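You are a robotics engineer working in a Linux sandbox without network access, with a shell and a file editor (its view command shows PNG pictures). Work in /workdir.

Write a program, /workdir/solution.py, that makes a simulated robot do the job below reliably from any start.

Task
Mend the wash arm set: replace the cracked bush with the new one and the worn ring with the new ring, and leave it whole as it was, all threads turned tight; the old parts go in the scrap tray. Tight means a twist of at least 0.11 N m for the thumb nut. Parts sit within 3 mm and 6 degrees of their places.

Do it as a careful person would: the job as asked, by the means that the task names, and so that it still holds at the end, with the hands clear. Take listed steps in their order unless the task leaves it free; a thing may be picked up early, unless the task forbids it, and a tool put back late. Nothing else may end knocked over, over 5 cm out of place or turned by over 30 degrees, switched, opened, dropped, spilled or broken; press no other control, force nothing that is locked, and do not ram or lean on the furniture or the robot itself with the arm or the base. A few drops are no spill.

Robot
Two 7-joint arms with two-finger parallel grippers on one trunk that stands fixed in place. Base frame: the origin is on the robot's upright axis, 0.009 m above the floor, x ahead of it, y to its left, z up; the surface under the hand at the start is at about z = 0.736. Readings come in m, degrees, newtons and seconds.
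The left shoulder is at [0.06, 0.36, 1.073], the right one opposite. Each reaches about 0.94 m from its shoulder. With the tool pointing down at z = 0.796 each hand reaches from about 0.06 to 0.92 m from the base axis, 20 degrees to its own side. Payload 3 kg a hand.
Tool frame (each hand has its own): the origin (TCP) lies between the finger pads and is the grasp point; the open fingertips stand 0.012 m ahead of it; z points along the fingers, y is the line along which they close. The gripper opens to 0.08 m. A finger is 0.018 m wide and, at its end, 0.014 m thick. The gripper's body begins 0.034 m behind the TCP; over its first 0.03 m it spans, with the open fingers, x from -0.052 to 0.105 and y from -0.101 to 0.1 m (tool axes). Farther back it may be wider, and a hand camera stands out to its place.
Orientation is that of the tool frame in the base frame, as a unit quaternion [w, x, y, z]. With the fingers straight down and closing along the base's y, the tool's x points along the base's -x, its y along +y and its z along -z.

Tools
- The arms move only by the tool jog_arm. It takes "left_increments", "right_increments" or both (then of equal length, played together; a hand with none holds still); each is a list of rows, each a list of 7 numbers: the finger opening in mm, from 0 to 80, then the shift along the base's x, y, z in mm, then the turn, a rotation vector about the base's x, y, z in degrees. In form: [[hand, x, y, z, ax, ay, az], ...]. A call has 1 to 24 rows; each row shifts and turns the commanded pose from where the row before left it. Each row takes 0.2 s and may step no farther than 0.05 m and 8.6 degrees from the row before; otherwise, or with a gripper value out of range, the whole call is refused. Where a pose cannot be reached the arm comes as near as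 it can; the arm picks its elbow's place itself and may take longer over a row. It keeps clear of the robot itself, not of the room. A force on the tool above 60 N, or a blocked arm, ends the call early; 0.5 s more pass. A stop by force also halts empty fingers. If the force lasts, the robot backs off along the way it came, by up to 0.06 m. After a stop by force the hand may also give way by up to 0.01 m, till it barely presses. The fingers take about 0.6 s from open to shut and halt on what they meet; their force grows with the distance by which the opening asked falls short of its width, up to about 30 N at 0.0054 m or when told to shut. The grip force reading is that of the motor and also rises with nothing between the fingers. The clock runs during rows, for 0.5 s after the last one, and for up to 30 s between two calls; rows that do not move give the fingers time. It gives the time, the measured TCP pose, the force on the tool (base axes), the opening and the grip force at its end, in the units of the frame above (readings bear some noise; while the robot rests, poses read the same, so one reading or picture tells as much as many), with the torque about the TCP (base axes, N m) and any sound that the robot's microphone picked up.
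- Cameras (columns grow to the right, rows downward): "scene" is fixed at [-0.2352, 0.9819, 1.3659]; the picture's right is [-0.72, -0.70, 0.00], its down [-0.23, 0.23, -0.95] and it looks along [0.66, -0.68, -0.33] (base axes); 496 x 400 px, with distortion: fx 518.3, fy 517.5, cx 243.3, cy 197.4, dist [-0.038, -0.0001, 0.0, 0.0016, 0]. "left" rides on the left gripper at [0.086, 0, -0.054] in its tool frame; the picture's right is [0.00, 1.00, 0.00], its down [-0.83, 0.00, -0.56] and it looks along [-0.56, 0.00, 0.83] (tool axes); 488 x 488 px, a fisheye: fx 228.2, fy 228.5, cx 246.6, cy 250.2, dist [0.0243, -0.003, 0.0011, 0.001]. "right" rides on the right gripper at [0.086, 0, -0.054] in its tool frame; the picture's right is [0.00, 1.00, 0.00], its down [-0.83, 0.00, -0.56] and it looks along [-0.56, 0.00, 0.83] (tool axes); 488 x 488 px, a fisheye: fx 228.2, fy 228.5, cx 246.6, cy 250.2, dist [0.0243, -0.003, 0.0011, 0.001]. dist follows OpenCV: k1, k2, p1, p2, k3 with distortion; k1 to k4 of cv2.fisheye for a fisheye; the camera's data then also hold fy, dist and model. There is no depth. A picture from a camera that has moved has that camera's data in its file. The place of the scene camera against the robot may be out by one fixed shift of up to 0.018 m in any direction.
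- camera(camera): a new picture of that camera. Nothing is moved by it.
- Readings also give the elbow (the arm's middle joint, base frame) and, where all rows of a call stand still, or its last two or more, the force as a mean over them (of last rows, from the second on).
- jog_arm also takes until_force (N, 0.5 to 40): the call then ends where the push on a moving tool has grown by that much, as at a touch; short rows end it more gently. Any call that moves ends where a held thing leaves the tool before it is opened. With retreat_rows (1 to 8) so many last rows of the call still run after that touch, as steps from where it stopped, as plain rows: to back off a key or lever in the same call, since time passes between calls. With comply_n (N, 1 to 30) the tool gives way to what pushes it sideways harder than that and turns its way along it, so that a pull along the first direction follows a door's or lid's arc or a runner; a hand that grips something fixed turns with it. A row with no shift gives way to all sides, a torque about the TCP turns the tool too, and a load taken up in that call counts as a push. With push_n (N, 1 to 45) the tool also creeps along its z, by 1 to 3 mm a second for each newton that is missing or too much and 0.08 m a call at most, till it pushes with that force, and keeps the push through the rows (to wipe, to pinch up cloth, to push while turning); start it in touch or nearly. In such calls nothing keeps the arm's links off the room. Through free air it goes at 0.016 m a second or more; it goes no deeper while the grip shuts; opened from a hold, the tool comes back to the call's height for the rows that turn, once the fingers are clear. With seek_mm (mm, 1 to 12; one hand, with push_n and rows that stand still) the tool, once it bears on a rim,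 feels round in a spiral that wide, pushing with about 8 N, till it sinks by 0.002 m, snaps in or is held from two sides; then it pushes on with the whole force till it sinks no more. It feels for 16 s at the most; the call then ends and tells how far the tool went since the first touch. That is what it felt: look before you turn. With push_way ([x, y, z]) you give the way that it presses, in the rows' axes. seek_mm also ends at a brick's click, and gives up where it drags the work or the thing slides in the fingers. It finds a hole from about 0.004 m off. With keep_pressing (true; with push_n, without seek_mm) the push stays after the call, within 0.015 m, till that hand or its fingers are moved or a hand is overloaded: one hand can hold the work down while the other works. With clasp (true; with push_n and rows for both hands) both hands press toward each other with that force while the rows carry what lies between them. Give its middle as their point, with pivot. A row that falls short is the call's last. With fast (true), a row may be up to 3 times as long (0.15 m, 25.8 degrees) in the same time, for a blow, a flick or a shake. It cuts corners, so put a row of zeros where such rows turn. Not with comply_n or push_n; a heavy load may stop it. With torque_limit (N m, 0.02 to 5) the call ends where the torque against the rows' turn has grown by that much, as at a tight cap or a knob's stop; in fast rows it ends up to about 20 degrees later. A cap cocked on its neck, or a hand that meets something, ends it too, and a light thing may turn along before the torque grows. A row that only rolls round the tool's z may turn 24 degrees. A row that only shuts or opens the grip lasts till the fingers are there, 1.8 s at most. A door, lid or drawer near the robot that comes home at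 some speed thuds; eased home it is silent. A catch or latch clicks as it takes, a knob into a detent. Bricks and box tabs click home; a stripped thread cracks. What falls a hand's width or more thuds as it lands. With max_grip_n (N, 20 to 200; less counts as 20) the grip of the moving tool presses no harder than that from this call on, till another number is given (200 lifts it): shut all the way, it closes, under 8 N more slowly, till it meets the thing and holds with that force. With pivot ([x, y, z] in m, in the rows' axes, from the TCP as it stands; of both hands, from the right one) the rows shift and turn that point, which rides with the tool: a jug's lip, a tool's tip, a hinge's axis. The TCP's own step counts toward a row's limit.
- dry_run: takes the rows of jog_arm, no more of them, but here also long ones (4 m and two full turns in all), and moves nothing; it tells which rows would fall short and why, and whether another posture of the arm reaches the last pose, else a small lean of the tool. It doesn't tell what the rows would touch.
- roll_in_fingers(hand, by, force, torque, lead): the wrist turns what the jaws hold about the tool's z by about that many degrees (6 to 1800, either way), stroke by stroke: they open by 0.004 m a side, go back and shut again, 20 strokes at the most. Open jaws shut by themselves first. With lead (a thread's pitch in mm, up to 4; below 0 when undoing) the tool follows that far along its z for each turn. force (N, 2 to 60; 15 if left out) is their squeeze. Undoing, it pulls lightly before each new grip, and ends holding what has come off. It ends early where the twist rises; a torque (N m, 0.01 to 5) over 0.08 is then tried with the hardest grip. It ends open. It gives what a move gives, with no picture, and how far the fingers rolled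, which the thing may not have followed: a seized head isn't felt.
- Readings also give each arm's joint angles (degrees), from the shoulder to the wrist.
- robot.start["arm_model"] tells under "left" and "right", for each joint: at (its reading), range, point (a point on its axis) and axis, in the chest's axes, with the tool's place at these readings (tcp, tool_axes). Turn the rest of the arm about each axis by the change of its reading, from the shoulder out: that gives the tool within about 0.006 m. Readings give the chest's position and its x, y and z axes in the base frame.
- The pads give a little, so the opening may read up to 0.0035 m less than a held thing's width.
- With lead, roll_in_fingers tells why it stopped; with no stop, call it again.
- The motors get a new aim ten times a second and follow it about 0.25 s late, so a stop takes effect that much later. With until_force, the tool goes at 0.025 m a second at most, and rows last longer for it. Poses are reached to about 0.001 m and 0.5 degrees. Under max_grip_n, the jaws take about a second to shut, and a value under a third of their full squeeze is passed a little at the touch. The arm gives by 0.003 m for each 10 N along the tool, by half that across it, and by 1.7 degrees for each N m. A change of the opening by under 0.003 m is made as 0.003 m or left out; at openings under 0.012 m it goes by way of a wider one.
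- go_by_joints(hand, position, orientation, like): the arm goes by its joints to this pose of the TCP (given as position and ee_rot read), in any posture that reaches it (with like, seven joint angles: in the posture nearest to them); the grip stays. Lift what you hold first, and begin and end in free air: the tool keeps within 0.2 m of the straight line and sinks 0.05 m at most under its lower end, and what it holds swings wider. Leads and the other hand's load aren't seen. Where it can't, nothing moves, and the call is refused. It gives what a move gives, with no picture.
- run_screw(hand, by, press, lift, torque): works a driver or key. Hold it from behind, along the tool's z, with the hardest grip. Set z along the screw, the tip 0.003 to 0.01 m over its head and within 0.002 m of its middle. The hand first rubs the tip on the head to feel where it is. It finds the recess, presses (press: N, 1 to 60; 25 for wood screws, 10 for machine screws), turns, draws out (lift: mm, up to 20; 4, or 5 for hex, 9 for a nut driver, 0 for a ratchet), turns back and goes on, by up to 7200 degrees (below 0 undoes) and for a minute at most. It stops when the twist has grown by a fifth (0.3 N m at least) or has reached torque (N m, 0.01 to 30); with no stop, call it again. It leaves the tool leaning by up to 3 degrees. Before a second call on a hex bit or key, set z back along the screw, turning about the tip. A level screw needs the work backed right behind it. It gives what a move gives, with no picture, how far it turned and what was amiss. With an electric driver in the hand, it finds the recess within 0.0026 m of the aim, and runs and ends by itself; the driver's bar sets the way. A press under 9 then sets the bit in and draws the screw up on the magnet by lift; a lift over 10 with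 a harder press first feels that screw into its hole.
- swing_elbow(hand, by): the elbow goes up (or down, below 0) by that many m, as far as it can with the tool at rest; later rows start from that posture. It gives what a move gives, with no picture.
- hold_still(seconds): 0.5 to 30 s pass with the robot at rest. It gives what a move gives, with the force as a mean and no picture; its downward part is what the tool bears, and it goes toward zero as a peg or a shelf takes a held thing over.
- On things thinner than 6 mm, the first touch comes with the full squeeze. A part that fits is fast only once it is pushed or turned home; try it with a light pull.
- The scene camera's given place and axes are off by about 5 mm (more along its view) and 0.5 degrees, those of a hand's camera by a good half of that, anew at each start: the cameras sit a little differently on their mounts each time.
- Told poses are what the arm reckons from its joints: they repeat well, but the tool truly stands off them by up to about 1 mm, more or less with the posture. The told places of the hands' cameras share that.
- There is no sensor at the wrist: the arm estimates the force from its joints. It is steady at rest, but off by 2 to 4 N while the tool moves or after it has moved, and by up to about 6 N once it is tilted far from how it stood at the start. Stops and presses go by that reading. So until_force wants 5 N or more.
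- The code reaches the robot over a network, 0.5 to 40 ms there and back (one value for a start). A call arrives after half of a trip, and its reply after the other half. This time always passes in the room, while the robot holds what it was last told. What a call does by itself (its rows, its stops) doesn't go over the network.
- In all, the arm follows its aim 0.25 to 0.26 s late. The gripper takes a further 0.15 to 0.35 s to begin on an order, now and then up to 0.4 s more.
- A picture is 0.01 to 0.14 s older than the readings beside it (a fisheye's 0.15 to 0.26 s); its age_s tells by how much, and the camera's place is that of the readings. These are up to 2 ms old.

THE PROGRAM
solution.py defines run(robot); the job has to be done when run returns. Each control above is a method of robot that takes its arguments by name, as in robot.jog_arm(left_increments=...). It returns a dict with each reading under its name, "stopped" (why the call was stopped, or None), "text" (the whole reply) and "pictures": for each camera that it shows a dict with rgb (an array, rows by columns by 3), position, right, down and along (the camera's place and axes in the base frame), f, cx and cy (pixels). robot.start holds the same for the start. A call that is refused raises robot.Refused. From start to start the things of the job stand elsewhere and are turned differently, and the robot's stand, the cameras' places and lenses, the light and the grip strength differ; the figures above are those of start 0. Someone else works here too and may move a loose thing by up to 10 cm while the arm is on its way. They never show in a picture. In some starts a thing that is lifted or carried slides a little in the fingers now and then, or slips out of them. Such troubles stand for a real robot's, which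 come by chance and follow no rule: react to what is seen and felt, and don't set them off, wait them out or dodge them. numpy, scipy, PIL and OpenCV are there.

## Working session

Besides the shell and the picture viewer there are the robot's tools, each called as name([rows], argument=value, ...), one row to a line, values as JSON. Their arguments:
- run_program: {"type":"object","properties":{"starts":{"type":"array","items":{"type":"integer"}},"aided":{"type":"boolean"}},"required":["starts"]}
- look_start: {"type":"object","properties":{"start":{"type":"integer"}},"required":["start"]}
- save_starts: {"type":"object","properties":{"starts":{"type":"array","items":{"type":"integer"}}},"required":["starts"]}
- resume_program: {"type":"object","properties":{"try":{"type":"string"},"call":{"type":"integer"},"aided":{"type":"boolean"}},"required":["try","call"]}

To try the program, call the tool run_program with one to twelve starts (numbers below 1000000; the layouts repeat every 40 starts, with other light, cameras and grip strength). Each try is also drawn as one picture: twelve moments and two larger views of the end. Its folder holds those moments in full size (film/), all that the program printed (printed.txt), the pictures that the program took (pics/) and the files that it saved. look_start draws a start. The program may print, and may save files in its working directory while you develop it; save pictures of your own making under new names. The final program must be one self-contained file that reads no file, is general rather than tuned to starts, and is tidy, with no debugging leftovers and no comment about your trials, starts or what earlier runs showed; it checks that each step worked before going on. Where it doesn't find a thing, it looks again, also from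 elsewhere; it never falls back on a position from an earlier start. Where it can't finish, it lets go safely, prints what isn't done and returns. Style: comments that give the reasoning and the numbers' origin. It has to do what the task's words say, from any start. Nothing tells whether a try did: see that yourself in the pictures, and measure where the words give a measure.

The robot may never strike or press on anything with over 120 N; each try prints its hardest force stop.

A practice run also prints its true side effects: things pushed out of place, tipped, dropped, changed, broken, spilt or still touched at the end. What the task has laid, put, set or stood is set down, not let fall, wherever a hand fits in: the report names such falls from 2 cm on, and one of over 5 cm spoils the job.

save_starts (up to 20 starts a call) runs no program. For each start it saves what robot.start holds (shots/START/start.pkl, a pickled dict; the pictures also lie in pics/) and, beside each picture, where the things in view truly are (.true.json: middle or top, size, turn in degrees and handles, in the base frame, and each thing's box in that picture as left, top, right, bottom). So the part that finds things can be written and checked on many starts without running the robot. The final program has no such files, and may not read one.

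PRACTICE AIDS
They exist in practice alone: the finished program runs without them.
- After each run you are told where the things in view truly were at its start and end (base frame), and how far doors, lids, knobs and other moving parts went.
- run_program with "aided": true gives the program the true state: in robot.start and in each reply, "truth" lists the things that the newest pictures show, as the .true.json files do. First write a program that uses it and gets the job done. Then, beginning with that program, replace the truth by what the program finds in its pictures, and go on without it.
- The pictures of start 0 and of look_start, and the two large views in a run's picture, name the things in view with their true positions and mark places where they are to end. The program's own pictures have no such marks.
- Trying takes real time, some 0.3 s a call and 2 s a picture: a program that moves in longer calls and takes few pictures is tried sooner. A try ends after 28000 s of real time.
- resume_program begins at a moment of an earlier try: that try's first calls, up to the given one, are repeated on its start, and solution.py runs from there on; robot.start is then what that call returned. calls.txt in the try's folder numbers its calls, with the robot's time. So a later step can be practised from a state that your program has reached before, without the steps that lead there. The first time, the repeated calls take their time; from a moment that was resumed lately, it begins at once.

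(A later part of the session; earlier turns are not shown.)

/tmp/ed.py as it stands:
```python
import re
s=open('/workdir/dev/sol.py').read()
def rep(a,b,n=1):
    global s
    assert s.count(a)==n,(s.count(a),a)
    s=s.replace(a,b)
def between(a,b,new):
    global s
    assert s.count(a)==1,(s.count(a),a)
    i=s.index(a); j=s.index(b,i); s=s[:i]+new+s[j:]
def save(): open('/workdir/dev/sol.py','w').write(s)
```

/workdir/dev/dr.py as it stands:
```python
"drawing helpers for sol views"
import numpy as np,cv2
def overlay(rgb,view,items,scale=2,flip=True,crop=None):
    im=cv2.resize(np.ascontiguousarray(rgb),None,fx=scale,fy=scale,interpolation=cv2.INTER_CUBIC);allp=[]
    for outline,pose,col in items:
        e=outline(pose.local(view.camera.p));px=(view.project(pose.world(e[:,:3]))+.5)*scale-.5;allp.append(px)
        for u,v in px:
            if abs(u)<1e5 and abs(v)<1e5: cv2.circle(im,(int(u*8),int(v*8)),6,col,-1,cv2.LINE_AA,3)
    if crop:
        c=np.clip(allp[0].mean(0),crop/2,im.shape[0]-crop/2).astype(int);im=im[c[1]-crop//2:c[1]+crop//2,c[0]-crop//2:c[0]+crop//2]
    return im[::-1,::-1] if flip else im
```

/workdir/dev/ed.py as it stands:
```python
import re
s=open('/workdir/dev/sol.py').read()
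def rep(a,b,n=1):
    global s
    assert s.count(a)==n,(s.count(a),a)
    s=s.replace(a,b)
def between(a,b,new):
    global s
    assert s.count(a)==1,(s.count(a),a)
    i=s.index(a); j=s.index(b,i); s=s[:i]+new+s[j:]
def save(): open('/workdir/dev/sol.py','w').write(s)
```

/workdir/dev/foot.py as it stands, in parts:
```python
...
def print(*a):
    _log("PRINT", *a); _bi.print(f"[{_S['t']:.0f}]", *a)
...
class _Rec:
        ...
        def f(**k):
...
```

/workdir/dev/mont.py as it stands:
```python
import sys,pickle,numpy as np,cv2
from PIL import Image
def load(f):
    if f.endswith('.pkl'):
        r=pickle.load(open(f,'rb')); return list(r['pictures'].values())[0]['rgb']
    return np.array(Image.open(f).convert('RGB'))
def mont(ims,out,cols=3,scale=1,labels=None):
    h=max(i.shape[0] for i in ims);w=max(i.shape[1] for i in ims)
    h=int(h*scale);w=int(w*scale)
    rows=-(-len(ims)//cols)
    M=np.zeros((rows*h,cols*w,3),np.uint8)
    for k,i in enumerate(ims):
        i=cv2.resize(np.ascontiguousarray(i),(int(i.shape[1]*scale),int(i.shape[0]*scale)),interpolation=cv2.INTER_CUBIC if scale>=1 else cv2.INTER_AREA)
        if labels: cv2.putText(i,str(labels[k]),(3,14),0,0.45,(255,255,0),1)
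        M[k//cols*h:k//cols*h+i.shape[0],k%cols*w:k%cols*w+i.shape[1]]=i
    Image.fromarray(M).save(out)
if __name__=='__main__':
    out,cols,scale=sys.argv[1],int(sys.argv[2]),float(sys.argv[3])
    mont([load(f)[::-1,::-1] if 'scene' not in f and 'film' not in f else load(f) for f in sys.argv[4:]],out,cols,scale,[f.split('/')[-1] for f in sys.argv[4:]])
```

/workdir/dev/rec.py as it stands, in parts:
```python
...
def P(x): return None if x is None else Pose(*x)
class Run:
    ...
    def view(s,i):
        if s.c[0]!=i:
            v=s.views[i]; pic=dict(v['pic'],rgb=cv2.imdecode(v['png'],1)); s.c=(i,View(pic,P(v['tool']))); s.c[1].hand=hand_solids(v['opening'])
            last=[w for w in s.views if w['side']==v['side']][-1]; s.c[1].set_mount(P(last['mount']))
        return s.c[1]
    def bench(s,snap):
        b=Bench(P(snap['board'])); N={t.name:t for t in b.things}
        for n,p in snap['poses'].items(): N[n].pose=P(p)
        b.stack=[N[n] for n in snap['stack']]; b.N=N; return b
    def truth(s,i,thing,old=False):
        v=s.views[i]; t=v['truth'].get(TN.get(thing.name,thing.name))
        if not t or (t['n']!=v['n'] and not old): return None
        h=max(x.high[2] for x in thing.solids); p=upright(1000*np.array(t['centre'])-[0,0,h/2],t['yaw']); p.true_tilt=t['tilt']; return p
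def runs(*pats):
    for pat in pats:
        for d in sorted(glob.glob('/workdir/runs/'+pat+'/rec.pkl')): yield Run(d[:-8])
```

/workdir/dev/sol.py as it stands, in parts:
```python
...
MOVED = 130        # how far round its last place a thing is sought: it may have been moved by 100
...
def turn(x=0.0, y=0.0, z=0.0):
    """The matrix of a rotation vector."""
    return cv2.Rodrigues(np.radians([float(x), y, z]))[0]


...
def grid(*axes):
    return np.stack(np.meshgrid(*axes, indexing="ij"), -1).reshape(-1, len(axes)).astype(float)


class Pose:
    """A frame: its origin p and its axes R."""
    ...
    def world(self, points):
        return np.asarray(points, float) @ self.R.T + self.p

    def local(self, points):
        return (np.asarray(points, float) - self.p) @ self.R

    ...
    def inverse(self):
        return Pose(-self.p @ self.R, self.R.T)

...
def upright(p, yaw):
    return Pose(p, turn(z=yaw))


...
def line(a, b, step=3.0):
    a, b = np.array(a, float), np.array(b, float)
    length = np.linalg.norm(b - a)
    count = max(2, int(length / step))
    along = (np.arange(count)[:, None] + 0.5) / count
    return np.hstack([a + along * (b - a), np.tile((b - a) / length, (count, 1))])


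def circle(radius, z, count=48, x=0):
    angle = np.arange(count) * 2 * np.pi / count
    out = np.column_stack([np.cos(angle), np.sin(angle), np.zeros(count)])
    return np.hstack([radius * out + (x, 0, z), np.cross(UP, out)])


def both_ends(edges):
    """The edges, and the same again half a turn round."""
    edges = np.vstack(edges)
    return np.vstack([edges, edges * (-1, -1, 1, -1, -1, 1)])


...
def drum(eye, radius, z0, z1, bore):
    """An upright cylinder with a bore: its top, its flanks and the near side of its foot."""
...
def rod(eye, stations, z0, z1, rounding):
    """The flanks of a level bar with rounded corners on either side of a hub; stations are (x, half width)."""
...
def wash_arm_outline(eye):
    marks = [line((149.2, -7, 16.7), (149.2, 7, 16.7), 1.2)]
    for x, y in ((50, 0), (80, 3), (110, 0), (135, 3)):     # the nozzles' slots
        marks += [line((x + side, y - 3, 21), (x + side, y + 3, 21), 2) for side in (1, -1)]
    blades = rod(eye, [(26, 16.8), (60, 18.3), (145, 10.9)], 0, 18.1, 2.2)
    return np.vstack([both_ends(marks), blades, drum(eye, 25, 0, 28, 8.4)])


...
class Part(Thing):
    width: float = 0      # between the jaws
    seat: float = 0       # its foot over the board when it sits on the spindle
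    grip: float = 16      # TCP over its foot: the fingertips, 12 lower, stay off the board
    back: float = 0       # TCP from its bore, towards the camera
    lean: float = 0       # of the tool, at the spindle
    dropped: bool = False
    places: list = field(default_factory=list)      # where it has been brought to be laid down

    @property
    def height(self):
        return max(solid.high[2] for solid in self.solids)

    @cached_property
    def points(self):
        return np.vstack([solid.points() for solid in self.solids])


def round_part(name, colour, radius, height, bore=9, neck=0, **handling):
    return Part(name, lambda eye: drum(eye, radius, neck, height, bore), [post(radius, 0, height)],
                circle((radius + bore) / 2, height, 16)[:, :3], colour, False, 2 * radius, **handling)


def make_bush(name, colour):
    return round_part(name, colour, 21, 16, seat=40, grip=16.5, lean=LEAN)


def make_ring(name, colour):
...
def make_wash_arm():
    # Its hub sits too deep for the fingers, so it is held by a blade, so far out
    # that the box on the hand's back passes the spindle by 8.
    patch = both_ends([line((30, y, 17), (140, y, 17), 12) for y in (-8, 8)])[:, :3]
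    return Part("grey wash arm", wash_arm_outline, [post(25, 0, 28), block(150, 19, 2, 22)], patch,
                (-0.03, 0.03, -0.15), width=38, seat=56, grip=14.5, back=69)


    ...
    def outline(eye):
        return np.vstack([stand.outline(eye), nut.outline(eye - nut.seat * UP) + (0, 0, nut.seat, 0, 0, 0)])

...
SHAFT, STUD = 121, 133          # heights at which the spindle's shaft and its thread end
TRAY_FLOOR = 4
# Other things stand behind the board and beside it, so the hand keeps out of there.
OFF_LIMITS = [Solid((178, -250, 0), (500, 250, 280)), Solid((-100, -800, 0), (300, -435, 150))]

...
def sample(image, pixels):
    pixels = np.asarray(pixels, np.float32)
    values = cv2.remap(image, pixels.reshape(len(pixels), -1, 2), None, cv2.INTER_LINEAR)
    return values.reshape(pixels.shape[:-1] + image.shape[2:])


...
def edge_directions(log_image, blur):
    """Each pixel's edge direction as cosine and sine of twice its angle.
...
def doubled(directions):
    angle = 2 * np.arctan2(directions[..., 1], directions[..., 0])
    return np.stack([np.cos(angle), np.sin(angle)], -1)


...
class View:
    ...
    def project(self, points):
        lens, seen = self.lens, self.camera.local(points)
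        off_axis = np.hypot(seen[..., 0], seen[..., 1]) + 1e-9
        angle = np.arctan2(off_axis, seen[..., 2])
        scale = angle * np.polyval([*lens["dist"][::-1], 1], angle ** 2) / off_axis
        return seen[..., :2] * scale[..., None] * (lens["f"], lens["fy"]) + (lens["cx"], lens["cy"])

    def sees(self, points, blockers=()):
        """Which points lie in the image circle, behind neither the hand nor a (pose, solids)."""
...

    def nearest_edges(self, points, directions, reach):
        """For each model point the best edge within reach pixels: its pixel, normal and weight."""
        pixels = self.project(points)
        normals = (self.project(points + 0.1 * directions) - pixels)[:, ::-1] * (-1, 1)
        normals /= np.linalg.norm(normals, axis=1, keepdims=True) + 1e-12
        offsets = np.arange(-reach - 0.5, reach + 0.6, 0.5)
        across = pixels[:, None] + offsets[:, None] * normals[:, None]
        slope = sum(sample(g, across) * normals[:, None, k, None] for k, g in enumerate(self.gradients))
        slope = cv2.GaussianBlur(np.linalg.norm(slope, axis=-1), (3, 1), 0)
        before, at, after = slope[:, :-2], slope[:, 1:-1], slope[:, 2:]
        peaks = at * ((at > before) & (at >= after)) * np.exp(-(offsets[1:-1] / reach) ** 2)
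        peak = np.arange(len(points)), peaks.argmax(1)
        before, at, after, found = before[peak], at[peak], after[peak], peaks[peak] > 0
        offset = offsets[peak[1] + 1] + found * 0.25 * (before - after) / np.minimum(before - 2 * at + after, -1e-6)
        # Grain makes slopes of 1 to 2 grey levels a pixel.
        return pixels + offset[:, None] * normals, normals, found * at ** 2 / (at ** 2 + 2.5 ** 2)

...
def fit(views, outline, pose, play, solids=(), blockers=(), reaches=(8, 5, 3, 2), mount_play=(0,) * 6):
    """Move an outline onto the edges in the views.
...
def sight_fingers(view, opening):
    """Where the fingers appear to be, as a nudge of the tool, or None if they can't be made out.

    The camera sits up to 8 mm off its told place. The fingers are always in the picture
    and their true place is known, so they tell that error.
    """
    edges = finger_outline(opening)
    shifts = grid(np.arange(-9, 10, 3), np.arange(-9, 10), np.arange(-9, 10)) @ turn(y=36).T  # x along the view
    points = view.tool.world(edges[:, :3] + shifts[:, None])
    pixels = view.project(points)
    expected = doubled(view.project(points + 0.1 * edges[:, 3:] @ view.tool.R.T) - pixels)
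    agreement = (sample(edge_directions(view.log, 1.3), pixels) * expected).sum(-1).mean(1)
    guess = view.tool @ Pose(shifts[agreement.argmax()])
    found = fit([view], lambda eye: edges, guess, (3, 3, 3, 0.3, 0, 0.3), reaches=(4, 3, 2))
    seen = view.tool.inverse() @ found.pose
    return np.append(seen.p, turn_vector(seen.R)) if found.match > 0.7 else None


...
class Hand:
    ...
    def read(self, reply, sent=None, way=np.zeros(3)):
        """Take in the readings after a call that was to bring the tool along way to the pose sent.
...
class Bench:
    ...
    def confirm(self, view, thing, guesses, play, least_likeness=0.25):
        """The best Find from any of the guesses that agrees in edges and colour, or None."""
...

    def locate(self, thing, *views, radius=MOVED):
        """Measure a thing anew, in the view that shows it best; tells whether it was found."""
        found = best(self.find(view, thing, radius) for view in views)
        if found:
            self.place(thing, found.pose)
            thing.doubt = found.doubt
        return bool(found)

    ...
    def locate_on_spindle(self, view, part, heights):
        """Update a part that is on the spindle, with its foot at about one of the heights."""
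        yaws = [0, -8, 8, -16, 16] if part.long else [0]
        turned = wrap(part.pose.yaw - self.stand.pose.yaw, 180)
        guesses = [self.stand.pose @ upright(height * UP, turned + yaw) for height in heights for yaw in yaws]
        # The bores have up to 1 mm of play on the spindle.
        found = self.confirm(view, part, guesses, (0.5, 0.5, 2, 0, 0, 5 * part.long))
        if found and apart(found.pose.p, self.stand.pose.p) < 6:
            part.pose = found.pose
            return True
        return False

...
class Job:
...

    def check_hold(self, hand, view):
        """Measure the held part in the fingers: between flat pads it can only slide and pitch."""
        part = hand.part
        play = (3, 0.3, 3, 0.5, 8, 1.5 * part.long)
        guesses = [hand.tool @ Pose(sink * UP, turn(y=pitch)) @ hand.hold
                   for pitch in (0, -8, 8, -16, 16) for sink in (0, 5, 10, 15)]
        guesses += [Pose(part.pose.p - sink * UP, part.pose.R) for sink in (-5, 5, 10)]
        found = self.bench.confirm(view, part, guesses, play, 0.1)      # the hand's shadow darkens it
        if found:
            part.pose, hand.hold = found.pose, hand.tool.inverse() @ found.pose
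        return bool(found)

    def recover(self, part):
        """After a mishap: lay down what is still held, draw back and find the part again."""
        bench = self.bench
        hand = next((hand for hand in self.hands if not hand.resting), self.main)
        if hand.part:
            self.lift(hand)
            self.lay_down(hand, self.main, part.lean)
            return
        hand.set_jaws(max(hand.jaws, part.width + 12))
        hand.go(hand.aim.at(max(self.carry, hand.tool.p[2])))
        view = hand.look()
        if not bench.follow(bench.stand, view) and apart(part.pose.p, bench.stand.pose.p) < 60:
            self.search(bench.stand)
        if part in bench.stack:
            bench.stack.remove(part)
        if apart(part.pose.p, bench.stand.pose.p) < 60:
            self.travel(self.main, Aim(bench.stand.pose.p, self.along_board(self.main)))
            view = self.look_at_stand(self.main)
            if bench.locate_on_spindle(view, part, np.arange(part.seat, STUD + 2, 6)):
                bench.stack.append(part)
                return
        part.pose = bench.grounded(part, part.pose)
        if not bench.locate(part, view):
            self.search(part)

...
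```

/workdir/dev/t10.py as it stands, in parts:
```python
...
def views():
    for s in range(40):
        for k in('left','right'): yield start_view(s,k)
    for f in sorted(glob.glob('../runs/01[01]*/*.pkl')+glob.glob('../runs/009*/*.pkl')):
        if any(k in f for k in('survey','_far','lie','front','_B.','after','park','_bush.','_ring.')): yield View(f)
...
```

View /tmp/a.png

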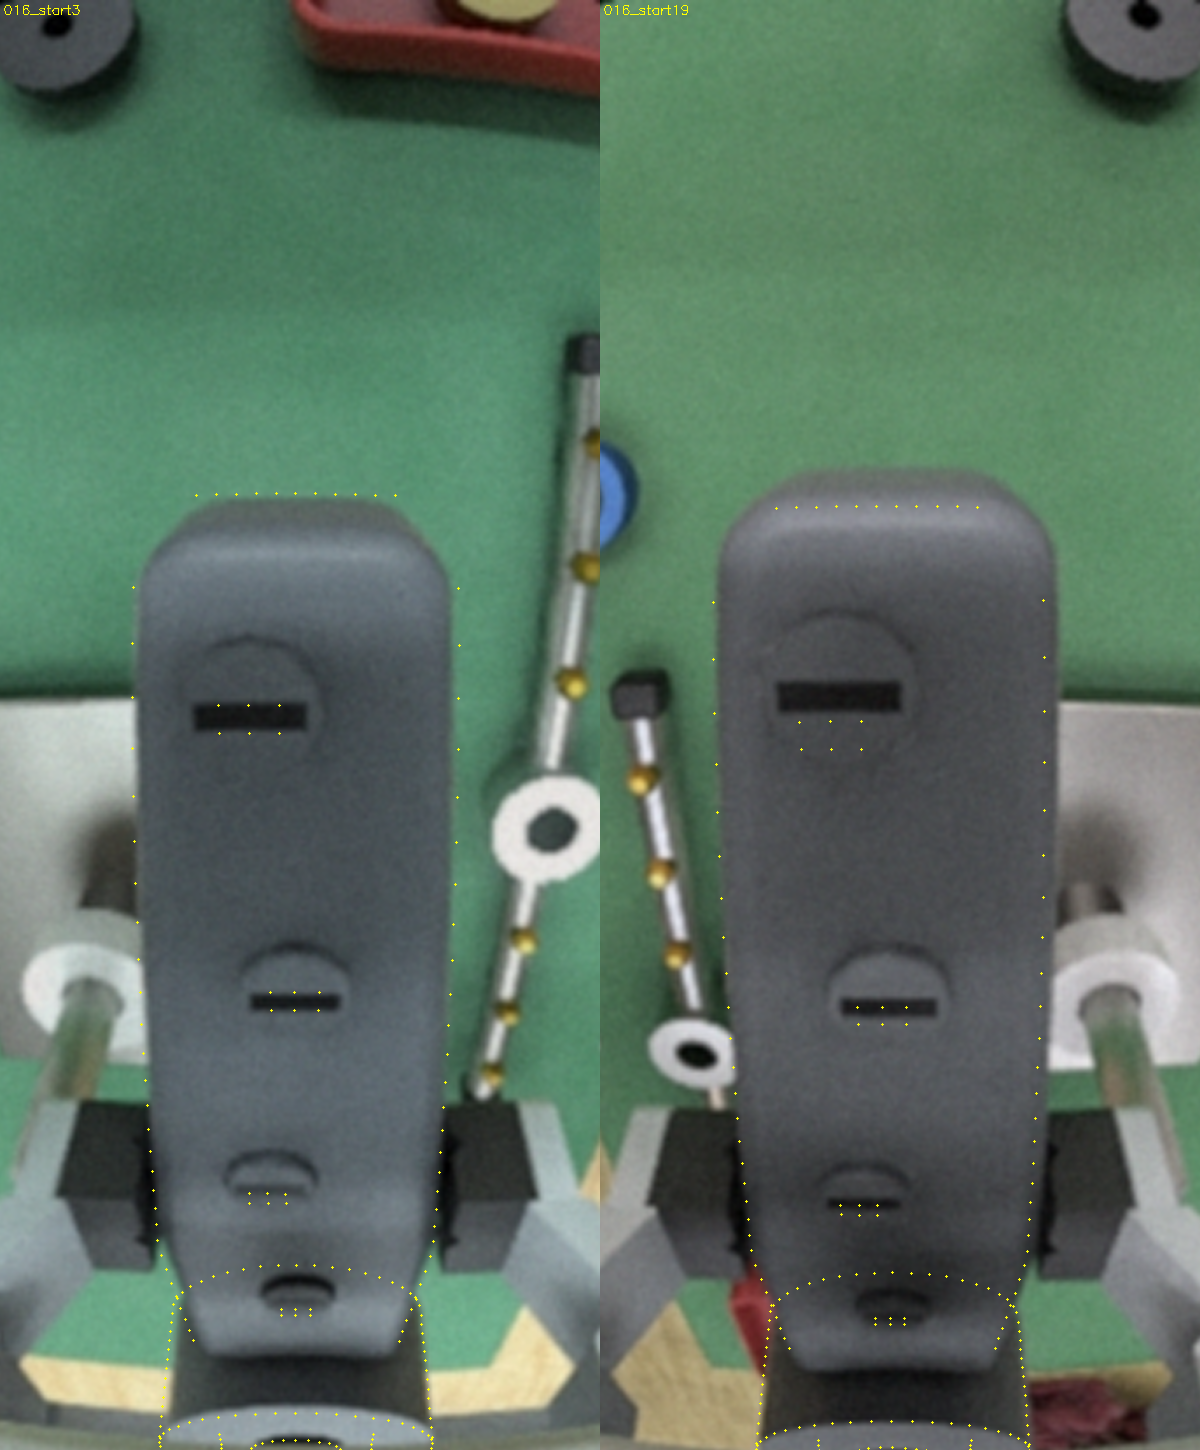

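```bash
cd /workdir/dev; cat > o12.py <<'E'
"prior vs measured hold against truth, in level tool axes (x toward camera)"
import sys
from rec import *
R={}
for r in runs(*sys.argv[1:]):
    for o in r.ops:
        if o['caller']!='check_hold': continue
        th=r.bench(o['snap']).N[o['thing']];t=r.truth(o['view'],th)
        if t is None: continue
        tool=P(r.views[o['view']]['tool']);c=(0,0,th.height/2);A=turn(z=tool.yaw+180)
        g=P(o['guesses'][0]);m=P(o['result'])
        ep=(g.world(c)-t.world(c))@A;em=(m.world(c)-t.world(c))@A if m else np.full(3,np.nan)
        if abs(ep).max()>2.2 or t.true_tilt>3 or not abs(em).max()<2.2: print(r.name,o['view'],th.name,'prior',ep.round(1),'meas',em.round(1),'tilt',t.true_tilt,m and round(m.tilt,1))
        else: R.setdefault(th.name,[]).append([*ep,*em])
for k,a in R.items(): a=np.array(a);print(k,len(a),a.mean(0),a.std(0))
E
python3 o12.py '016*' '015_start0' '015_start5' '015_start34' '015_start6'
```

```text
016_start19 38 new bush prior [-1.   0.4 -0.1] meas [-0.5  0.4  0.3] tilt 13 13.4
016_start2 44 new ring prior [-1.3  0.6 -1.3] meas [-1.2  0.6 -0. ] tilt 18 18.1
016_start2 45 new ring prior [-1.2  0.4  0.4] meas [-1.   0.3 -0.7] tilt 19 18.3
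016_start20 21 worn ring prior [-0.9 -0.2  0.7] meas [-0.8  0.2 -0.3] tilt 4 4.5
016_start27 39 new bush prior [-1.7 -0.   0.7] meas [-0.7  0.3  0.3] tilt 16 16.1
016_start28 15 thumb nut prior [-1.1 -0.3 -0.6] meas [-2.5 -0.5 -0.5] tilt 1 1.6
016_start28 34 cracked bush prior [ 1.  -0.8 -0.4] meas [-2.2 -0.3 -1.7] tilt 0 16.7
016_start28 42 new bush prior [-2.7 -2.   0.3] meas [-1.4 -1.4 -0.6] tilt 0 0.3
016_start3 24 grey wash arm prior [ 0.2 -0.3 -3.1] meas [ 1.6 -0.2 -0.3] tilt 2 1.5
016_start3 39 grey wash arm prior [3.  0.7 3.1] meas [2.5 0.7 1.7] tilt 0 0.2
016_start3 40 grey wash arm prior [ -2.   -0.1 -24.3] meas [ 0.2 -0.2 -0.8] tilt 24 22.3
016_start3 41 grey wash arm prior [ 0.3 -0.1 -0.6] meas [ 3.2 -0.2  0.2] tilt 24 23.8
016_start3 45 grey wash arm prior [1.3 0.2 0.8] meas [2.2 0.3 1.4] tilt 0 0.4
016_start3 46 grey wash arm prior [ 5.3  0.3 -4.8] meas [ 2.6  0.1 -3. ] tilt 6 3.5
016_start3 47 grey wash arm prior [ -2.8  -1.8 -37. ] meas [nan nan nan] tilt 34 None
016_start3 48 grey wash arm prior [ -3.1  -2.  -36.7] meas [nan nan nan] tilt 34 None
016_start30 24 grey wash arm prior [ 0.1 -0.3 -0.8] meas [ 1.4 -0.2  2.6] tilt 0 5.7
016_start30 43 grey wash arm prior [ 0.1  0.8 -0.7] meas [ 2.7  1.  -3.3] tilt 0 1.6
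016_start6 21 worn ring prior [-1.  -2.3  0.6] meas [-1.5 -1.7  0.3] tilt 4 4.0
016_start6 36 cracked bush prior [ 2.3  0.  -0.5] meas [0.1 0.3 0.4] tilt 0 0.5
016_start6 40 new bush prior [-1.5 -0.8  0.7] meas [-0.4 -0.8  1. ] tilt 12 12.4
016_start8 57 thumb nut prior [-1.8 -0.6 -0.3] meas [-2.9 -0.2 -1.1] tilt 2 1.2
015_start34 24 grey wash arm prior [ 0.8 -0.1  0.9] meas [2.5 0.2 1.1] tilt 0 0.7
015_start34 39 grey wash arm prior [1.1 1.  1.5] meas [2.6 0.9 1.1] tilt 0 0.4
015_start6 42 new bush prior [-0.7 -0.4 -0.5] meas [-0.5 -0.7  0.5] tilt 13 12.8
thumb nut 28 [ 0.02  0.03  0.34 -0.81  0.03 -0.32] [0.76 0.57 0.74 0.58 0.53 0.55]
steel rinse arm 29 [-0.26 -0.09  0.42 -0.36 -0.05  0.17] [0.79 0.54 0.57 0.74 0.43 0.47]
worn ring 22 [ 0.05  0.11  0.18 -0.49  0.21 -0.17] [0.86 0.52 0.62 0.84 0.52 0.39]
grey wash arm 26 [-0.03 -0.14  0.25  0.65 -0.14  0.14] [0.83 0.64 0.48 0.95 0.53 0.77]
cracked bush 40 [ 0.08 -0.14  0.15 -0.58 -0.09 -0.23] [0.67 0.46 0.47 0.55 0.48 0.53]
new bush 19 [-0.73  0.03  0.34 -0.48 -0.02  0.47] [0.59 0.61 0.54 0.6  0.65 0.79]
new ring 15 [ 0.02 -0.1   0.21 -0.91  0.02 -0.54] [0.67 0.43 0.54 0.75 0.31 0.69]
```

```bash
cd /workdir/dev; cat > w1.py <<'E'
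import sys,pickle
from rec import *
D=[]
for r in runs('016*','015*','014*'):
    for o in r.ops:
        if o['thing']!='grey wash arm' or o['caller']!='check_hold' or not o['result']: continue
        th=make_wash_arm();t=r.truth(o['view'],th)
        if t is None or t.true_tilt>2: continue
        v=r.view(o['view']);m=P(o['result']);t=Pose(t.p,m.R) 
        D.append((r.name[:3]+r.name[9:]+':'+str(o['view']),v,t,m))
def groups(eye):
    G={'end':line((149.2,-7,16.7),(149.2,7,16.7),1.2)}
    for x,y in((50,0),(80,3),(110,0),(135,3)):
        for s in(1,-1): G[f's{x}{s:+d}']=line((x+s,y-3,21),(x+s,y+3,21),1)
    G={k:e*(-1,-1,1,-1,-1,1) for k,e in G.items()}
    c=circle(25,28);G['rim']=c[c[:,0]<-15]
    d=drum(eye,25,0,28,8.4);G['hubflank']=d[abs(d[:,5])>.9]
    b=rod(eye,[(26,16.8),(60,18.3),(145,10.9)],0,18.1,2.2)
    for a,c in((26,60),(60,90),(90,120),(120,146)): G[f'fl{a}']=b[(-b[:,0]>a)&(-b[:,0]<c)]
    return G
if __name__=='__main__':
    R={};th=make_wash_arm()
    for n,v,t,m in D:
        for tag,p in(('true',t),('fit',m)):
            for k,e in groups(p.local(v.camera.p)).items():
                s=v.sees(p.world(e[:,:3]),[(p,th.solids)]);s0=s.mean();s=v.sees(p.world(e[:,:3]))
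                if s.sum()<2: continue
                w=p.world(e[s,:3]);px,nn,st=v.nearest_edges(w,e[s,3:]@p.R.T,3 if tag=='fit' else 5);d=px-v.project(w)
                val=np.median(d[:,0]*np.sign(px[:,0]-v.project(p.world([0,0,20]))[0])) if 'fl' in k else np.median(d[:,1])
                R.setdefault(k,{}).setdefault(tag,[]).append((val,s0))
    print(len(D))
    for k,d in R.items(): print(k,*[(t,np.percentile(np.array(a)[:,0],[16,50,84])) for t,a in d.items()],'seen',np.array(d['fit'])[:,1].mean().round(2))
E
python3 w1.py
```

```text
58
end ('true', array([-1.83,  0.07,  1.47])) ('fit', array([-0.02,  0.03,  0.18])) seen 1.0
s50+1 ('true', array([-1.45,  0.09,  1.47])) ('fit', array([-0.08,  0.99,  2.07])) seen 1.0
s50-1 ('true', array([-2.55, -1.17,  1.11])) ('fit', array([-1.64, -0.29,  0.75])) seen 1.0
s80+1 ('true', array([-2.77, -1.1 ,  0.18])) ('fit', array([-1.2 , -0.61, -0.02])) seen 1.0
s80-1 ('true', array([-3.58, -1.72,  1.95])) ('fit', array([-1.25,  0.18,  1.26])) seen 1.0
s110+1 ('true', array([-2.96, -0.64,  1.1 ])) ('fit', array([-0.18, -0.01,  2.34])) seen 1.0
s110-1 ('true', array([-3.59, -0.76,  0.82])) ('fit', array([-0.7 ,  0.12,  1.17])) seen 1.0
s135+1 ('true', array([-2.96,  0.09,  1.64])) ('fit', array([-0.13,  1.32,  3.  ])) seen 1.0
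s135-1 ('true', array([-1.59,  0.17,  2.2 ])) ('fit', array([-0.28,  0.76,  1.38])) seen 1.0
rim ('true', array([-0.58,  0.16,  0.72])) ('fit', array([-0.07,  0.03,  0.13])) seen 0.55
hubflank ('true', array([-0.4 , -0.3 ,  0.04])) ('fit', array([-0.89, -0.52, -0.21])) seen 0.43
fl26 ('true', array([-0.27,  0.24,  0.75])) ('fit', array([-0.33, -0.14,  0.01])) seen 1.0
fl60 ('true', array([0.34, 0.88, 1.28])) ('fit', array([0.23, 0.47, 0.66])) seen 1.0
fl90 ('true', array([0.34, 1.03, 2.04])) ('fit', array([0.02, 0.28, 0.47])) seen 1.0
fl120 ('true', array([-0.46,  0.31,  1.63])) ('fit', array([-0.4 , -0.17,  0.06])) seen 1.0
```

```bash
cd /workdir/dev; cat o8.py; grep -h "view [0-7] " ../runs/016_start3/log.txt | sed -E 's/ +/ /g'
```

```text
"true mount from truth poses vs calibrated with several plays"
import sys
from rec import *
from scipy.optimize import least_squares
for r in runs(*sys.argv[1:]):
    side=r.views[4]['side'];obs=[]
    for o in r.ops:
        v=r.views[o['view']]
        if v['side']!=side or not o['result'] or o['view']<5: continue
        b=r.bench(o['snap']);th=b.N[o['thing']];tp=r.truth(o['view'],th)
        if tp is None or th.name in('scrap tray','steel rinse arm') or tp.true_tilt>1: continue
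        tool=P(v['tool']);pic=v['pic'];told=tool.inverse()@Pose(1000*np.asarray(pic['position']),np.column_stack([pic['right'],pic['down'],pic['along']]))
        top=th.patch.mean(0);d=(tool@P(v['mount'])@told).local(P(o['result']).world(top));obs.append((told,d/np.linalg.norm(d),tool.local(tp.world(top))))
    M=P([v for v in r.views if v['side']==side][-1]['mount']);F=P(r.views[4]['mount'])
    def res(x):
        m=Pose().nudged(x);o=[]
        for told,d,q in obs:
            p=(m@told).local(q);o.append(np.cross(p,d)/(1+np.linalg.norm(p)/300))
        return np.ravel(o)
    X=lambda M:np.r_[M.p,turn_vector(M.R)];s=least_squares(res,X(M),loss='cauchy',f_scale=.4)
    print(r.name,f'best {np.mean(np.minimum(2,abs(s.fun))):.2f} fing',X(F)-s.x)
    W=make_whole_set();tp=r.truth(4,W)
    for mp in ((.1,.1,.1,.3,.3,.3),(.5,.5,.1,.3,.3,.1)):
        V=[]
        for i in (2,3,4):
            V.append(r.view(i));V[-1].set_mount(F)
        f=fit(V,W.outline,tp,(3,3,5,0,0,2),W.solids,reaches=(10,8,5,3,2),mount_play=mp);x=X(V[0].mount)
        print('    ',f'{f.match:.2f} res {np.mean(np.minimum(2,abs(res(x)))):.2f}',x-s.x,f.pose.p-tp.p)
 0.0 #0 view 0 left mount [-0.5 0.9 -3.2] [0.11, 0.0, -0.07]
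 0.0 #0 view 1 right mount [-0.5 1.9 -0. ] [0.22, 0.0, -0.16]
 6.9 #3 view 2 right mount [-0.5 1.8 -0.2] [0.25, -0.0, -0.15]
 10.7 #5 view 3 right mount [-0.5 1.7 -0.2] [0.28, -0.0, -0.16]
 15.5 #7 view 4 right mount [-0.2 1.8 -0.2] [0.25, -0.0, -0.15]
 36.4 #9 view 5 right mount [-0.2 1.9 -0.2] [0.06, -0.01, -0.25]
 41.7 #14 view 6 right mount [-0.2 1.9 -0.2] [0.06, -0.01, -0.25]
 49.2 #17 view 7 right mount [-0.2 1.9 -0.2] [0.06, -0.01, -0.25]
```

```bash
cd /workdir/dev; sed -i 's/^    W=make_whole_set().*/    continue/' o8.py; python3 o8.py '016*' '015_start34' | cut -c1-120; python3 - <<'E'
from w1 import *
R={}
for n,v,t,m in D:
    A=turn(z=v.tool.yaw+180);R.setdefault(n.split(':')[0],[]).append(((m.p-t.p)@A)[[0,2]].round(1).tolist())
for k,a in R.items(): print(k,a)
E
```

```text
016_start17 best 0.14 fing [-0.36 -0.06 -0.02  0.15  0.01  0.47]
016_start19 best 0.14 fing [-0.16  0.02 -0.09 -0.02 -0.02 -0.07]
016_start2 best 0.15 fing [-0.14 -0.07  0.5   0.18 -0.1   0.  ]
016_start20 best 0.12 fing [-0.28  0.19  0.35 -0.03  0.23  0.11]
016_start22 best 0.13 fing [-0.11  0.01 -0.65  0.06 -0.14 -0.1 ]
016_start27 best 0.15 fing [-0.12 -0.28 -0.09  0.11  0.3   0.03]
016_start28 best 0.38 fing [-1.05  0.16  0.79 -0.11 -0.66 -0.18]
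016_start3 best 0.23 fing [-0.02 -0.17 -0.14  0.13 -0.16 -0.14]
016_start30 best 0.17 fing [ 0.35 -0.11  0.7   0.11 -0.11  0.29]
016_start35 best 0.19 fing [-0.28 -0.24 -0.1  -0.13  0.2  -0.29]
016_start6 best 0.27 fing [-0.04  0.48 -0.79 -0.04  0.01  0.05]
016_start8 best 0.30 fing [-0.32 -0.06 -0.18  0.12  0.76 -0.15]
015_start34 best 0.16 fing [-0.18 -0.15 -0.27  0.36  0.27  0.17]
01617 [[0.6, 0.3], [1.2, 0.4]]
01619 [[2.2, 0.8], [-0.1, -0.3]]
0162 [[0.2, -1.0], [0.9, -0.9]]
01620 [[0.4, -0.1]]
01622 [[1.4, 1.4], [1.4, 1.4]]
01627 [[1.3, 1.0], [1.5, 0.5]]
01628 [[-1.0, 0.1], [-1.4, -0.3]]
0163 [[1.3, -0.3], [2.4, 1.7], [2.1, 1.4], [0.8, 0.6], [0.4, 0.0]]
01630 [[-0.0, 2.6], [3.1, -3.3]]
01635 [[2.5, -1.1], [1.0, 0.4]]
0166 [[1.2, 0.7], [0.4, 0.5]]
0168 [[1.9, -0.7], [0.8, -0.7]]
0150 [[1.0, -0.8], [2.1, 0.5]]
0151 [[0.7, 0.6], [0.9, 0.1], [0.2, -0.4], [1.1, 0.2], [1.1, -0.2], [1.0, -0.2], [2.3, 0.7], [2.8, 0.5]]
01510 [[0.7, -0.6], [1.0, -0.0], [2.9, -0.6], [1.9, 1.2], [2.0, 1.3]]
01512 [[0.8, -0.5], [-0.2, -1.0]]
01534 [[2.7, 1.1], [2.6, 1.1]]
0154 [[2.8, 2.1], [0.7, 3.5], [1.3, 0.6], [-0.0, 0.0]]
0155 [[0.5, -0.6], [0.7, -0.1]]
0156 [[-1.3, 1.8]]
0159 [[0.6, -0.6], [1.8, 0.1], [1.7, 0.6], [1.8, 0.3], [1.8, 0.1], [0.3, -0.2]]
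```

```bash
cd /workdir/dev; cat > w2.py <<'E'
from rec import *
from scipy.optimize import least_squares
from scipy.ndimage import gaussian_filter1d as gf
O={};th=make_wash_arm()
for r in runs('016*','015*'):
    done=set()
    for o in r.ops:
        if o['thing']!='grey wash arm' or not o['result'] or o['view'] in done: continue
        done.add(o['view']);t=r.truth(o['view'],th)
        if t is None or t.true_tilt>0: continue
        v=r.view(o['view']);m=P(o['result']);p=upright(t.p,m.yaw)
        if p.local(v.camera.p)[0]<0: p=p@Pose(R=turn(z=180))
        eye=p.local(v.camera.p)
        if eye[2]>190 or abs(eye[1])>20: continue
        held=o['caller']=='check_hold'
        for x0,y in((50,0),(80,3),(110,0),(135,3),(149,0),(25,0)):
            z={149:16.7,25:28}.get(x0,21);xs=np.arange(x0-8,x0+8,.1)
            pts=np.stack([p.world(np.column_stack([xs,xs*0+y+dy,xs*0+z])) for dy in(-1.5,0,1.5)])
            if not v.sees(pts[1]).mean()>.6: continue
            c=np.exp(sample(v.log,v.project(pts)))
            if x0==149: I=(c[...,1]-c[...,0]/2-c[...,2]/2).mean(0);O.setdefault((x0,0),[]).append((eye[0],eye[2],xs[gf(I,5,order=1).argmax()],z,held));continue
            I=c.mean((0,2));g=gf(I,4,order=1)
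            if x0==25: O.setdefault((x0,0),[]).append((eye[0],eye[2],xs[g.argmin()],z,held));continue
            k=(gf(I,6)-gf(I,30))[25:-25].argmin()+25
            a=k-25+g[k-25:k].argmin();b=k+g[k:k+25].argmax()
            O.setdefault((x0,-1),[]).append((eye[0],eye[2],xs[a],z,held));O.setdefault((x0,1),[]).append((eye[0],eye[2],xs[b],z,held))
for k,a in sorted(O.items()):
    a=np.array(a);f=lambda q:a[:,0]+(a[:,2]-a[:,0])*(a[:,1]-q[1])/(a[:,1]-a[:,3])-q[0]
    s=least_squares(f,[k[0],20],loss='cauchy',f_scale=.7)
    G=[a[:,4]>0,(a[:,4]==0)&(a[:,1]<140),a[:,1]>=140]
    print(k,len(a),s.x,'at model z:',[(int(g.sum()),a[g,:2].mean(0).round().tolist(),np.median(a[g,2]).round(1)) for g in G if g.any()])
E
python3 w2.py
```

```text
(25, 0) 104 [25.21 28.53] at model z: [(18, [156.0, 67.0], np.float64(23.3)), (24, [156.0, 125.0], np.float64(24.4)), (62, [155.0, 165.0], np.float64(24.9))]
(50, -1) 138 [49.4  20.96] at model z: [(52, [156.0, 69.0], np.float64(49.6)), (24, [156.0, 125.0], np.float64(49.4)), (62, [155.0, 165.0], np.float64(49.7))]
(50, 1) 138 [51.54 20.39] at model z: [(52, [156.0, 69.0], np.float64(53.0)), (24, [156.0, 125.0], np.float64(51.9)), (62, [155.0, 165.0], np.float64(52.2))]
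(80, -1) 138 [78.76 20.41] at model z: [(52, [156.0, 69.0], np.float64(79.7)), (24, [156.0, 125.0], np.float64(79.3)), (62, [155.0, 165.0], np.float64(79.0))]
(80, 1) 138 [81.04 20.31] at model z: [(52, [156.0, 69.0], np.float64(82.1)), (24, [156.0, 125.0], np.float64(81.6)), (62, [155.0, 165.0], np.float64(81.4))]
(110, -1) 138 [108.73  20.3 ] at model z: [(52, [156.0, 69.0], np.float64(109.4)), (24, [156.0, 125.0], np.float64(109.1)), (62, [155.0, 165.0], np.float64(108.9))]
(110, 1) 138 [110.85  20.24] at model z: [(52, [156.0, 69.0], np.float64(111.5)), (24, [156.0, 125.0], np.float64(111.2)), (62, [155.0, 165.0], np.float64(111.1))]
(135, -1) 138 [135.72  20.07] at model z: [(52, [156.0, 69.0], np.float64(136.0)), (24, [156.0, 125.0], np.float64(135.9)), (62, [155.0, 165.0], np.float64(135.8))]
(135, 1) 138 [137.8   19.96] at model z: [(52, [156.0, 69.0], np.float64(138.1)), (24, [156.0, 125.0], np.float64(137.9)), (62, [155.0, 165.0], np.float64(138.0))]
(149, 0) 138 [149.69   2.35] at model z: [(52, [156.0, 69.0], np.float64(151.2)), (24, [156.0, 125.0], np.float64(150.2)), (62, [155.0, 165.0], np.float64(150.2))]
```

```bash
cd /workdir/dev; python3 - <<'E'
exec(open('ed.py').read())
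between("def wash_arm_outline(eye):","def rinse_arm_outline",'''def wash_arm_outline(eye):
    edges = [rod(eye, [(26, 16.8), (60, 18.4), (145, 10.9)], 0, 18.1, 2.2), drum(eye, 25, 0, 28, 8.4)]
    for end in (149.8, -149.8):
        z = 2 if eye[0] / end > 1 else 16       # from beyond it, the lower corner stands out
        edges.append(line((end, -7, z), (end, 7, z), 1.2))
    for x, y in ((50, 0), (80, 3), (110, 0), (137, 3)):     # the nozzles' slots
        edges.append(both_ends([line((x + side, y - 3, 20.2), (x + side, y + 3, 20.2), 1.5) for side in (1, -1)]))
    return np.vstack(edges)


''')
save()
E
cat > o13.py <<'E'
"re-run recorded confirms with the current model; errors against truth"
import sys
from rec import *
R={}
for r in runs(*sys.argv[2:]):
    done=set()
    for o in r.ops:
        if sys.argv[1] not in o['thing'] or not o['snap'] or o['view']<5 or o['view'] in done: continue
        done.add(o['view']);b=r.bench(o['snap']);th=b.N[o['thing']];t=r.truth(o['view'],th)
        if t is None: continue
        v=r.view(o['view']);f=b.confirm(v,th,[P(g) for g in o['guesses']],o['play'],.1);c=(0,0,th.height/2)
        if not f: print('none',r.name,o['view'],t.true_tilt);continue
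        e=(f.pose.world(c)-t.world(c))@turn(z=v.tool.yaw+180)
        if abs(e).max()>1.9 and o['caller']!='find': print(r.name,o['view'],o['caller'],e,t.true_tilt,round(f.pose.tilt,1),round(f.score,2))
        R.setdefault(o['caller'],[]).append([*e,f.pose.tilt-t.true_tilt,f.score])
for k,a in R.items(): a=np.array(a);print(k,len(a),a.mean(0),a.std(0),a[:,-1].min().round(2))
E
python3 o13.py wash '016*' '015*'
```

```text
016_start22 47 check_hold [0.12 0.61 2.94] 0 0.7 0.45
016_start3 39 check_hold [2.   0.72 3.14] 0 0.9 0.36
016_start3 46 check_hold [5.8  0.29 1.14] 6 6.9 0.34
none 016_start3 47 34
none 016_start3 48 34
015_start10 40 check_hold [ 3.39 -0.11  5.73] 20 25.6 0.39
015_start10 42 check_hold [5.88 0.42 5.11] 24 30.3 0.4
015_start4 41 check_hold [ 0.64 -3.13  0.41] 17 17.3 0.41
015_start4 42 check_hold [-0.29 -2.82  0.98] 17 17.1 0.39
015_start4 43 check_hold [ 0.38 -3.15  0.54] 23 23.5 0.4
015_start4 44 check_hold [ 0.54 -2.47  0.88] 23 23.4 0.41
015_start4 45 check_hold [-0.18 -2.31 -7.51] 19 12.4 0.3
015_start4 46 check_hold [-0.08 -2.04 -5.91] 19 14.0 0.31
015_start9 40 check_hold [1.1  0.4  3.18] 1 8.1 0.32
locate_on_spindle 62 [-0.07 -0.04  0.24  0.    0.61] [0.64 0.41 0.66 0.   0.03] 0.54
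check_hold 75 [ 0.29 -0.24  0.25  0.29  0.44] [1.14 0.85 1.63 1.65 0.05] 0.28
find 120 [-0.1  -0.05  0.44  0.    0.68] [1.07 0.66 0.69 0.   0.07] 0.41
```

```bash
cd /workdir/dev; python3 - <<'E'
exec(open('ed.py').read())
rep('''    def nearest_edges(self, points, directions, reach):''','''    @cached_property
    def edge_field(self):
        return edge_directions(self.log, 1.3)

    def best_shift(self, edges, pose, shifts):
        """Of the shifts in tool axes, the one at which the edges run most like the picture's: (agreement, pose)."""
        shifts = shifts @ self.tool.R.T
        points = pose.world(edges[:, :3]) + shifts[:, None]
        pixels = self.project(points)
        expected = doubled(self.project(points + 0.1 * edges[:, 3:] @ pose.R.T) - pixels)
        agreement = (sample(self.edge_field, pixels) * expected).sum(-1).mean(1)
        return agreement.max(), Pose(pose.p + shifts[agreement.argmax()], pose.R)

    def nearest_edges(self, points, directions, reach):''')
between("    points = view.tool.world(edges[:, :3] + shifts[:, None])","    found = fit([view], lambda eye: edges, guess","    _, guess = view.best_shift(edges, view.tool, shifts)\n")
between("    def check_hold(self, hand, view):","    def recover",'''    def check_hold(self, hand, view):
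        """Measure the held part in the fingers; tells whether it was made out."""
        found = self.bench.find_held(view, hand.part)
        if found:
            hand.part.pose, hand.hold = found.pose, hand.tool.inverse() @ found.pose
        return bool(found)

''')
rep('''    def locate(self, thing, *views, radius=MOVED):''','''    def find_held(self, view, part):
        """The Find of a part in the fingers, or None. Between flat pads it can only slide and pitch."""
        hold, slides = view.tool.inverse() @ part.pose, grid(np.arange(-9, 10, 1.5), [0], np.arange(-6, 19, 1.5))
        edges = part.outline(part.pose.local(view.camera.p))
        edges = edges[view.sees(part.pose.world(edges[:, :3]), [(part.pose, part.solids)])]
        trials = [view.best_shift(edges, view.tool @ Pose(R=turn(y=pitch)) @ hold, slides) for pitch in range(-36, 37, 3)]
        guesses = [pose for _, pose in sorted(trials, key=lambda trial: -trial[0])[:8]]
        play = (3, 0.3, 3, 0.5, 8, 1.5 * part.long)
        stayed, slid = (self.confirm(view, part, poses, play, DIM) for poses in ([part.pose], guesses))
        return slid if slid and not (stayed and stayed.score > slid.score - 0.03) else stayed

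    def locate(self, thing, *views, radius=MOVED):''')
rep("guesses, (0.5, 0.5, 2, 0, 0, 5 * part.long))","guesses, (0.5, 0.5, 2, 0, 0, 5 * part.long), DIM)")
rep("TRAY_FLOOR = 4\n","TRAY_FLOOR = 4\nDIM = 0.1                       # likeness of colour that will do in the shadow of the hand\n")
save()
E
cat > o14.py <<'E'
"re-run find_held; errors against truth"
import sys,time
from rec import *
R={};T=[]
for r in runs(*sys.argv[2:]):
    done=set()
    for o in r.ops:
        if sys.argv[1] not in o['thing'] or o['caller'] not in('check_hold','<genexpr>') or o['view'] in done: continue
        done.add(o['view']);b=r.bench(o['snap']);th=b.N[o['thing']];t=r.truth(o['view'],th)
        if t is None: continue
        v=r.view(o['view']);t0=time.time();f=b.find_held(v,th);T.append(time.time()-t0);c=(0,0,th.height/2)
        if not f: print('none',r.name,o['view'],t.true_tilt);continue
        e=(f.pose.world(c)-t.world(c))@turn(z=v.tool.yaw+180)
        if abs(e).max()>1.9 or abs(f.pose.tilt-t.true_tilt)>3: print(r.name,o['view'],th.name,e,t.true_tilt,round(f.pose.tilt,1),round(f.score,2))
        else: R.setdefault(th.name,[]).append([*e,f.pose.tilt-t.true_tilt,f.score])
for k,a in R.items(): a=np.array(a);print(k,len(a),a.mean(0),a.std(0),a[:,-1].min().round(2))
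print(np.mean(T))
E
python3 o14.py '' '016*' '015*'
```

```text
016_start17 31 cracked bush [-0.66 -0.18 -1.05] 0 3.9 0.67
016_start19 30 cracked bush [-1.1  -0.05 -0.38] 0 4.6 0.64
016_start2 27 cracked bush [-0.39  0.43 -0.6 ] 0 3.8 0.69
016_start20 27 cracked bush [-0.51 -0.25 -1.15] 0 5.1 0.68
016_start22 39 new bush [-1.78 -0.03 -0.5 ] 1 10.2 0.73
016_start27 31 cracked bush [-1.93  0.42 -0.56] 1 15.4 0.72
016_start28 15 thumb nut [-2.5  -0.46 -0.5 ] 1 1.6 0.72
016_start28 34 cracked bush [-2.26 -0.35 -1.83] 0 16.8 0.7
016_start28 51 new ring [-1.95  0.   -0.79] 2 2.3 0.6
016_start28 55 steel rinse arm [-2.02  0.38  0.17] 2 1.9 0.42
none 016_start3 47 34
none 016_start3 48 34
016_start30 27 cracked bush [-0.7   0.73 -1.07] 0 4.7 0.71
016_start35 27 cracked bush [-1.33  0.82 -0.08] 0 6.5 0.76
016_start6 53 new ring [-2.02 -0.28 -0.1 ] 0 0.6 0.57
016_start8 31 cracked bush [-0.25  0.8  -0.45] 0 14.1 0.66
016_start8 57 thumb nut [-2.65 -0.24 -0.94] 2 1.1 0.68
015_start0 15 thumb nut [-2.22 -0.38 -0.65] 0 1.4 0.68
015_start1 45 cracked bush [-0.17  0.26 -0.36] 1 4.6 0.62
015_start1 46 cracked bush [-0.84 -0.2  -0.38] 1 11.6 0.67
015_start1 47 cracked bush [-0.84 -0.09 -0.35] 1 11.9 0.68
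015_start1 48 cracked bush [-0.53  0.13 -0.24] 1 13.2 0.66
015_start1 49 cracked bush [-1.27 -0.4  -0.25] 1 12.2 0.68
015_start1 50 cracked bush [-0.99 -0.31 -0.47] 1 11.5 0.68
015_start1 51 cracked bush [-0.33  0.04 -0.03] 2 10.4 0.68
015_start10 39 grey wash arm [ 1.88 -0.13 -1.27] 20 23.4 0.31
015_start10 45 cracked bush [-1.09 -0.4  -0.5 ] 0 14.1 0.72
015_start10 46 cracked bush [-0.37  0.31  0.33] 3 12.6 0.76
015_start10 47 cracked bush [-0.37  0.36  0.37] 3 12.9 0.76
015_start10 48 cracked bush [-0.4  -0.29 -0.37] 3 12.2 0.75
015_start10 49 cracked bush [-0.56 -0.5   0.53] 3 11.9 0.75
015_start10 50 cracked bush [-0.94  0.01 -0.44] 3 12.6 0.75
015_start10 51 cracked bush [-0.76 -0.4   0.13] 3 11.8 0.77
015_start12 38 cracked bush [-0.11 -0.54 -1.53] 0 5.9 0.72
015_start28 15 thumb nut [-2.31  0.15 -0.66] 1 0.6 0.7
015_start28 16 thumb nut [-2.25 -0.38 -0.7 ] 2 0.3 0.61
015_start28 17 thumb nut [-2.89 -0.33 -0.35] 2 1.7 0.56
015_start28 19 thumb nut [-3.09 -0.11 -0.41] 3 1.5 0.63
015_start34 27 cracked bush [-0.29 -0.64 -0.26] 1 4.6 0.67
015_start4 41 grey wash arm [ 2.69 -3.21 -9.45] 17 8.0 0.3
015_start4 42 grey wash arm [-0.29 -2.82  0.98] 17 17.1 0.39
015_start4 43 grey wash arm [ -5.46  -3.46 -11.85] 23 16.3 0.33
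015_start4 44 grey wash arm [ 0.46 -2.48  0.74] 23 23.3 0.42
015_start4 45 grey wash arm [-0.1  -2.26  1.15] 19 19.8 0.43
015_start4 46 grey wash arm [-0.02 -2.23  0.78] 19 19.8 0.42
015_start4 53 cracked bush [-0.33 -0.34 -0.34] 0 11.2 0.74
015_start4 54 cracked bush [-0.65 -0.86  0.13] 1 10.2 0.72
015_start4 55 cracked bush [-1.05 -0.77  0.21] 1 15.5 0.74
015_start6 34 cracked bush [-1.3  -1.47  0.02] 0 3.3 0.68
015_start9 47 cracked bush [-0.32 -0.44 -0.58] 1 9.0 0.69
015_start9 48 cracked bush [-0.33  0.08 -0.18] 3 10.0 0.71
015_start9 49 cracked bush [-0.36  0.29 -0.22] 3 8.8 0.72
015_start9 50 cracked bush [-0.23 -0.06 -0.3 ] 3 9.2 0.71
015_start9 51 cracked bush [ 0.32 -0.07 -0.19] 3 9.7 0.7
thumb nut 41 [-0.66 -0.03 -0.22  0.07  0.68] [0.54 0.5  0.54 0.53 0.05] 0.57
steel rinse arm 67 [-0.16 -0.05  0.25  0.5   0.44] [0.54 0.37 0.44 0.46 0.06] 0.35
worn ring 55 [-0.46 -0.02 -0.07  0.33  0.66] [0.56 0.49 0.37 0.42 0.06] 0.48
grey wash arm 68 [-0.01 -0.03  0.17  0.21  0.46] [0.51 0.47 0.56 0.34 0.05] 0.28
cracked bush 42 [-0.27 -0.12  0.02  0.63  0.66] [0.35 0.36 0.42 0.76 0.06] 0.5
new bush 28 [-0.33 -0.13  0.48  0.68  0.74] [0.46 0.65 0.67 0.83 0.04] 0.65
new ring 32 [-0.6  -0.03 -0.3   0.48  0.64] [0.57 0.37 0.54 0.38 0.05] 0.52
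0.1678929969629884
```

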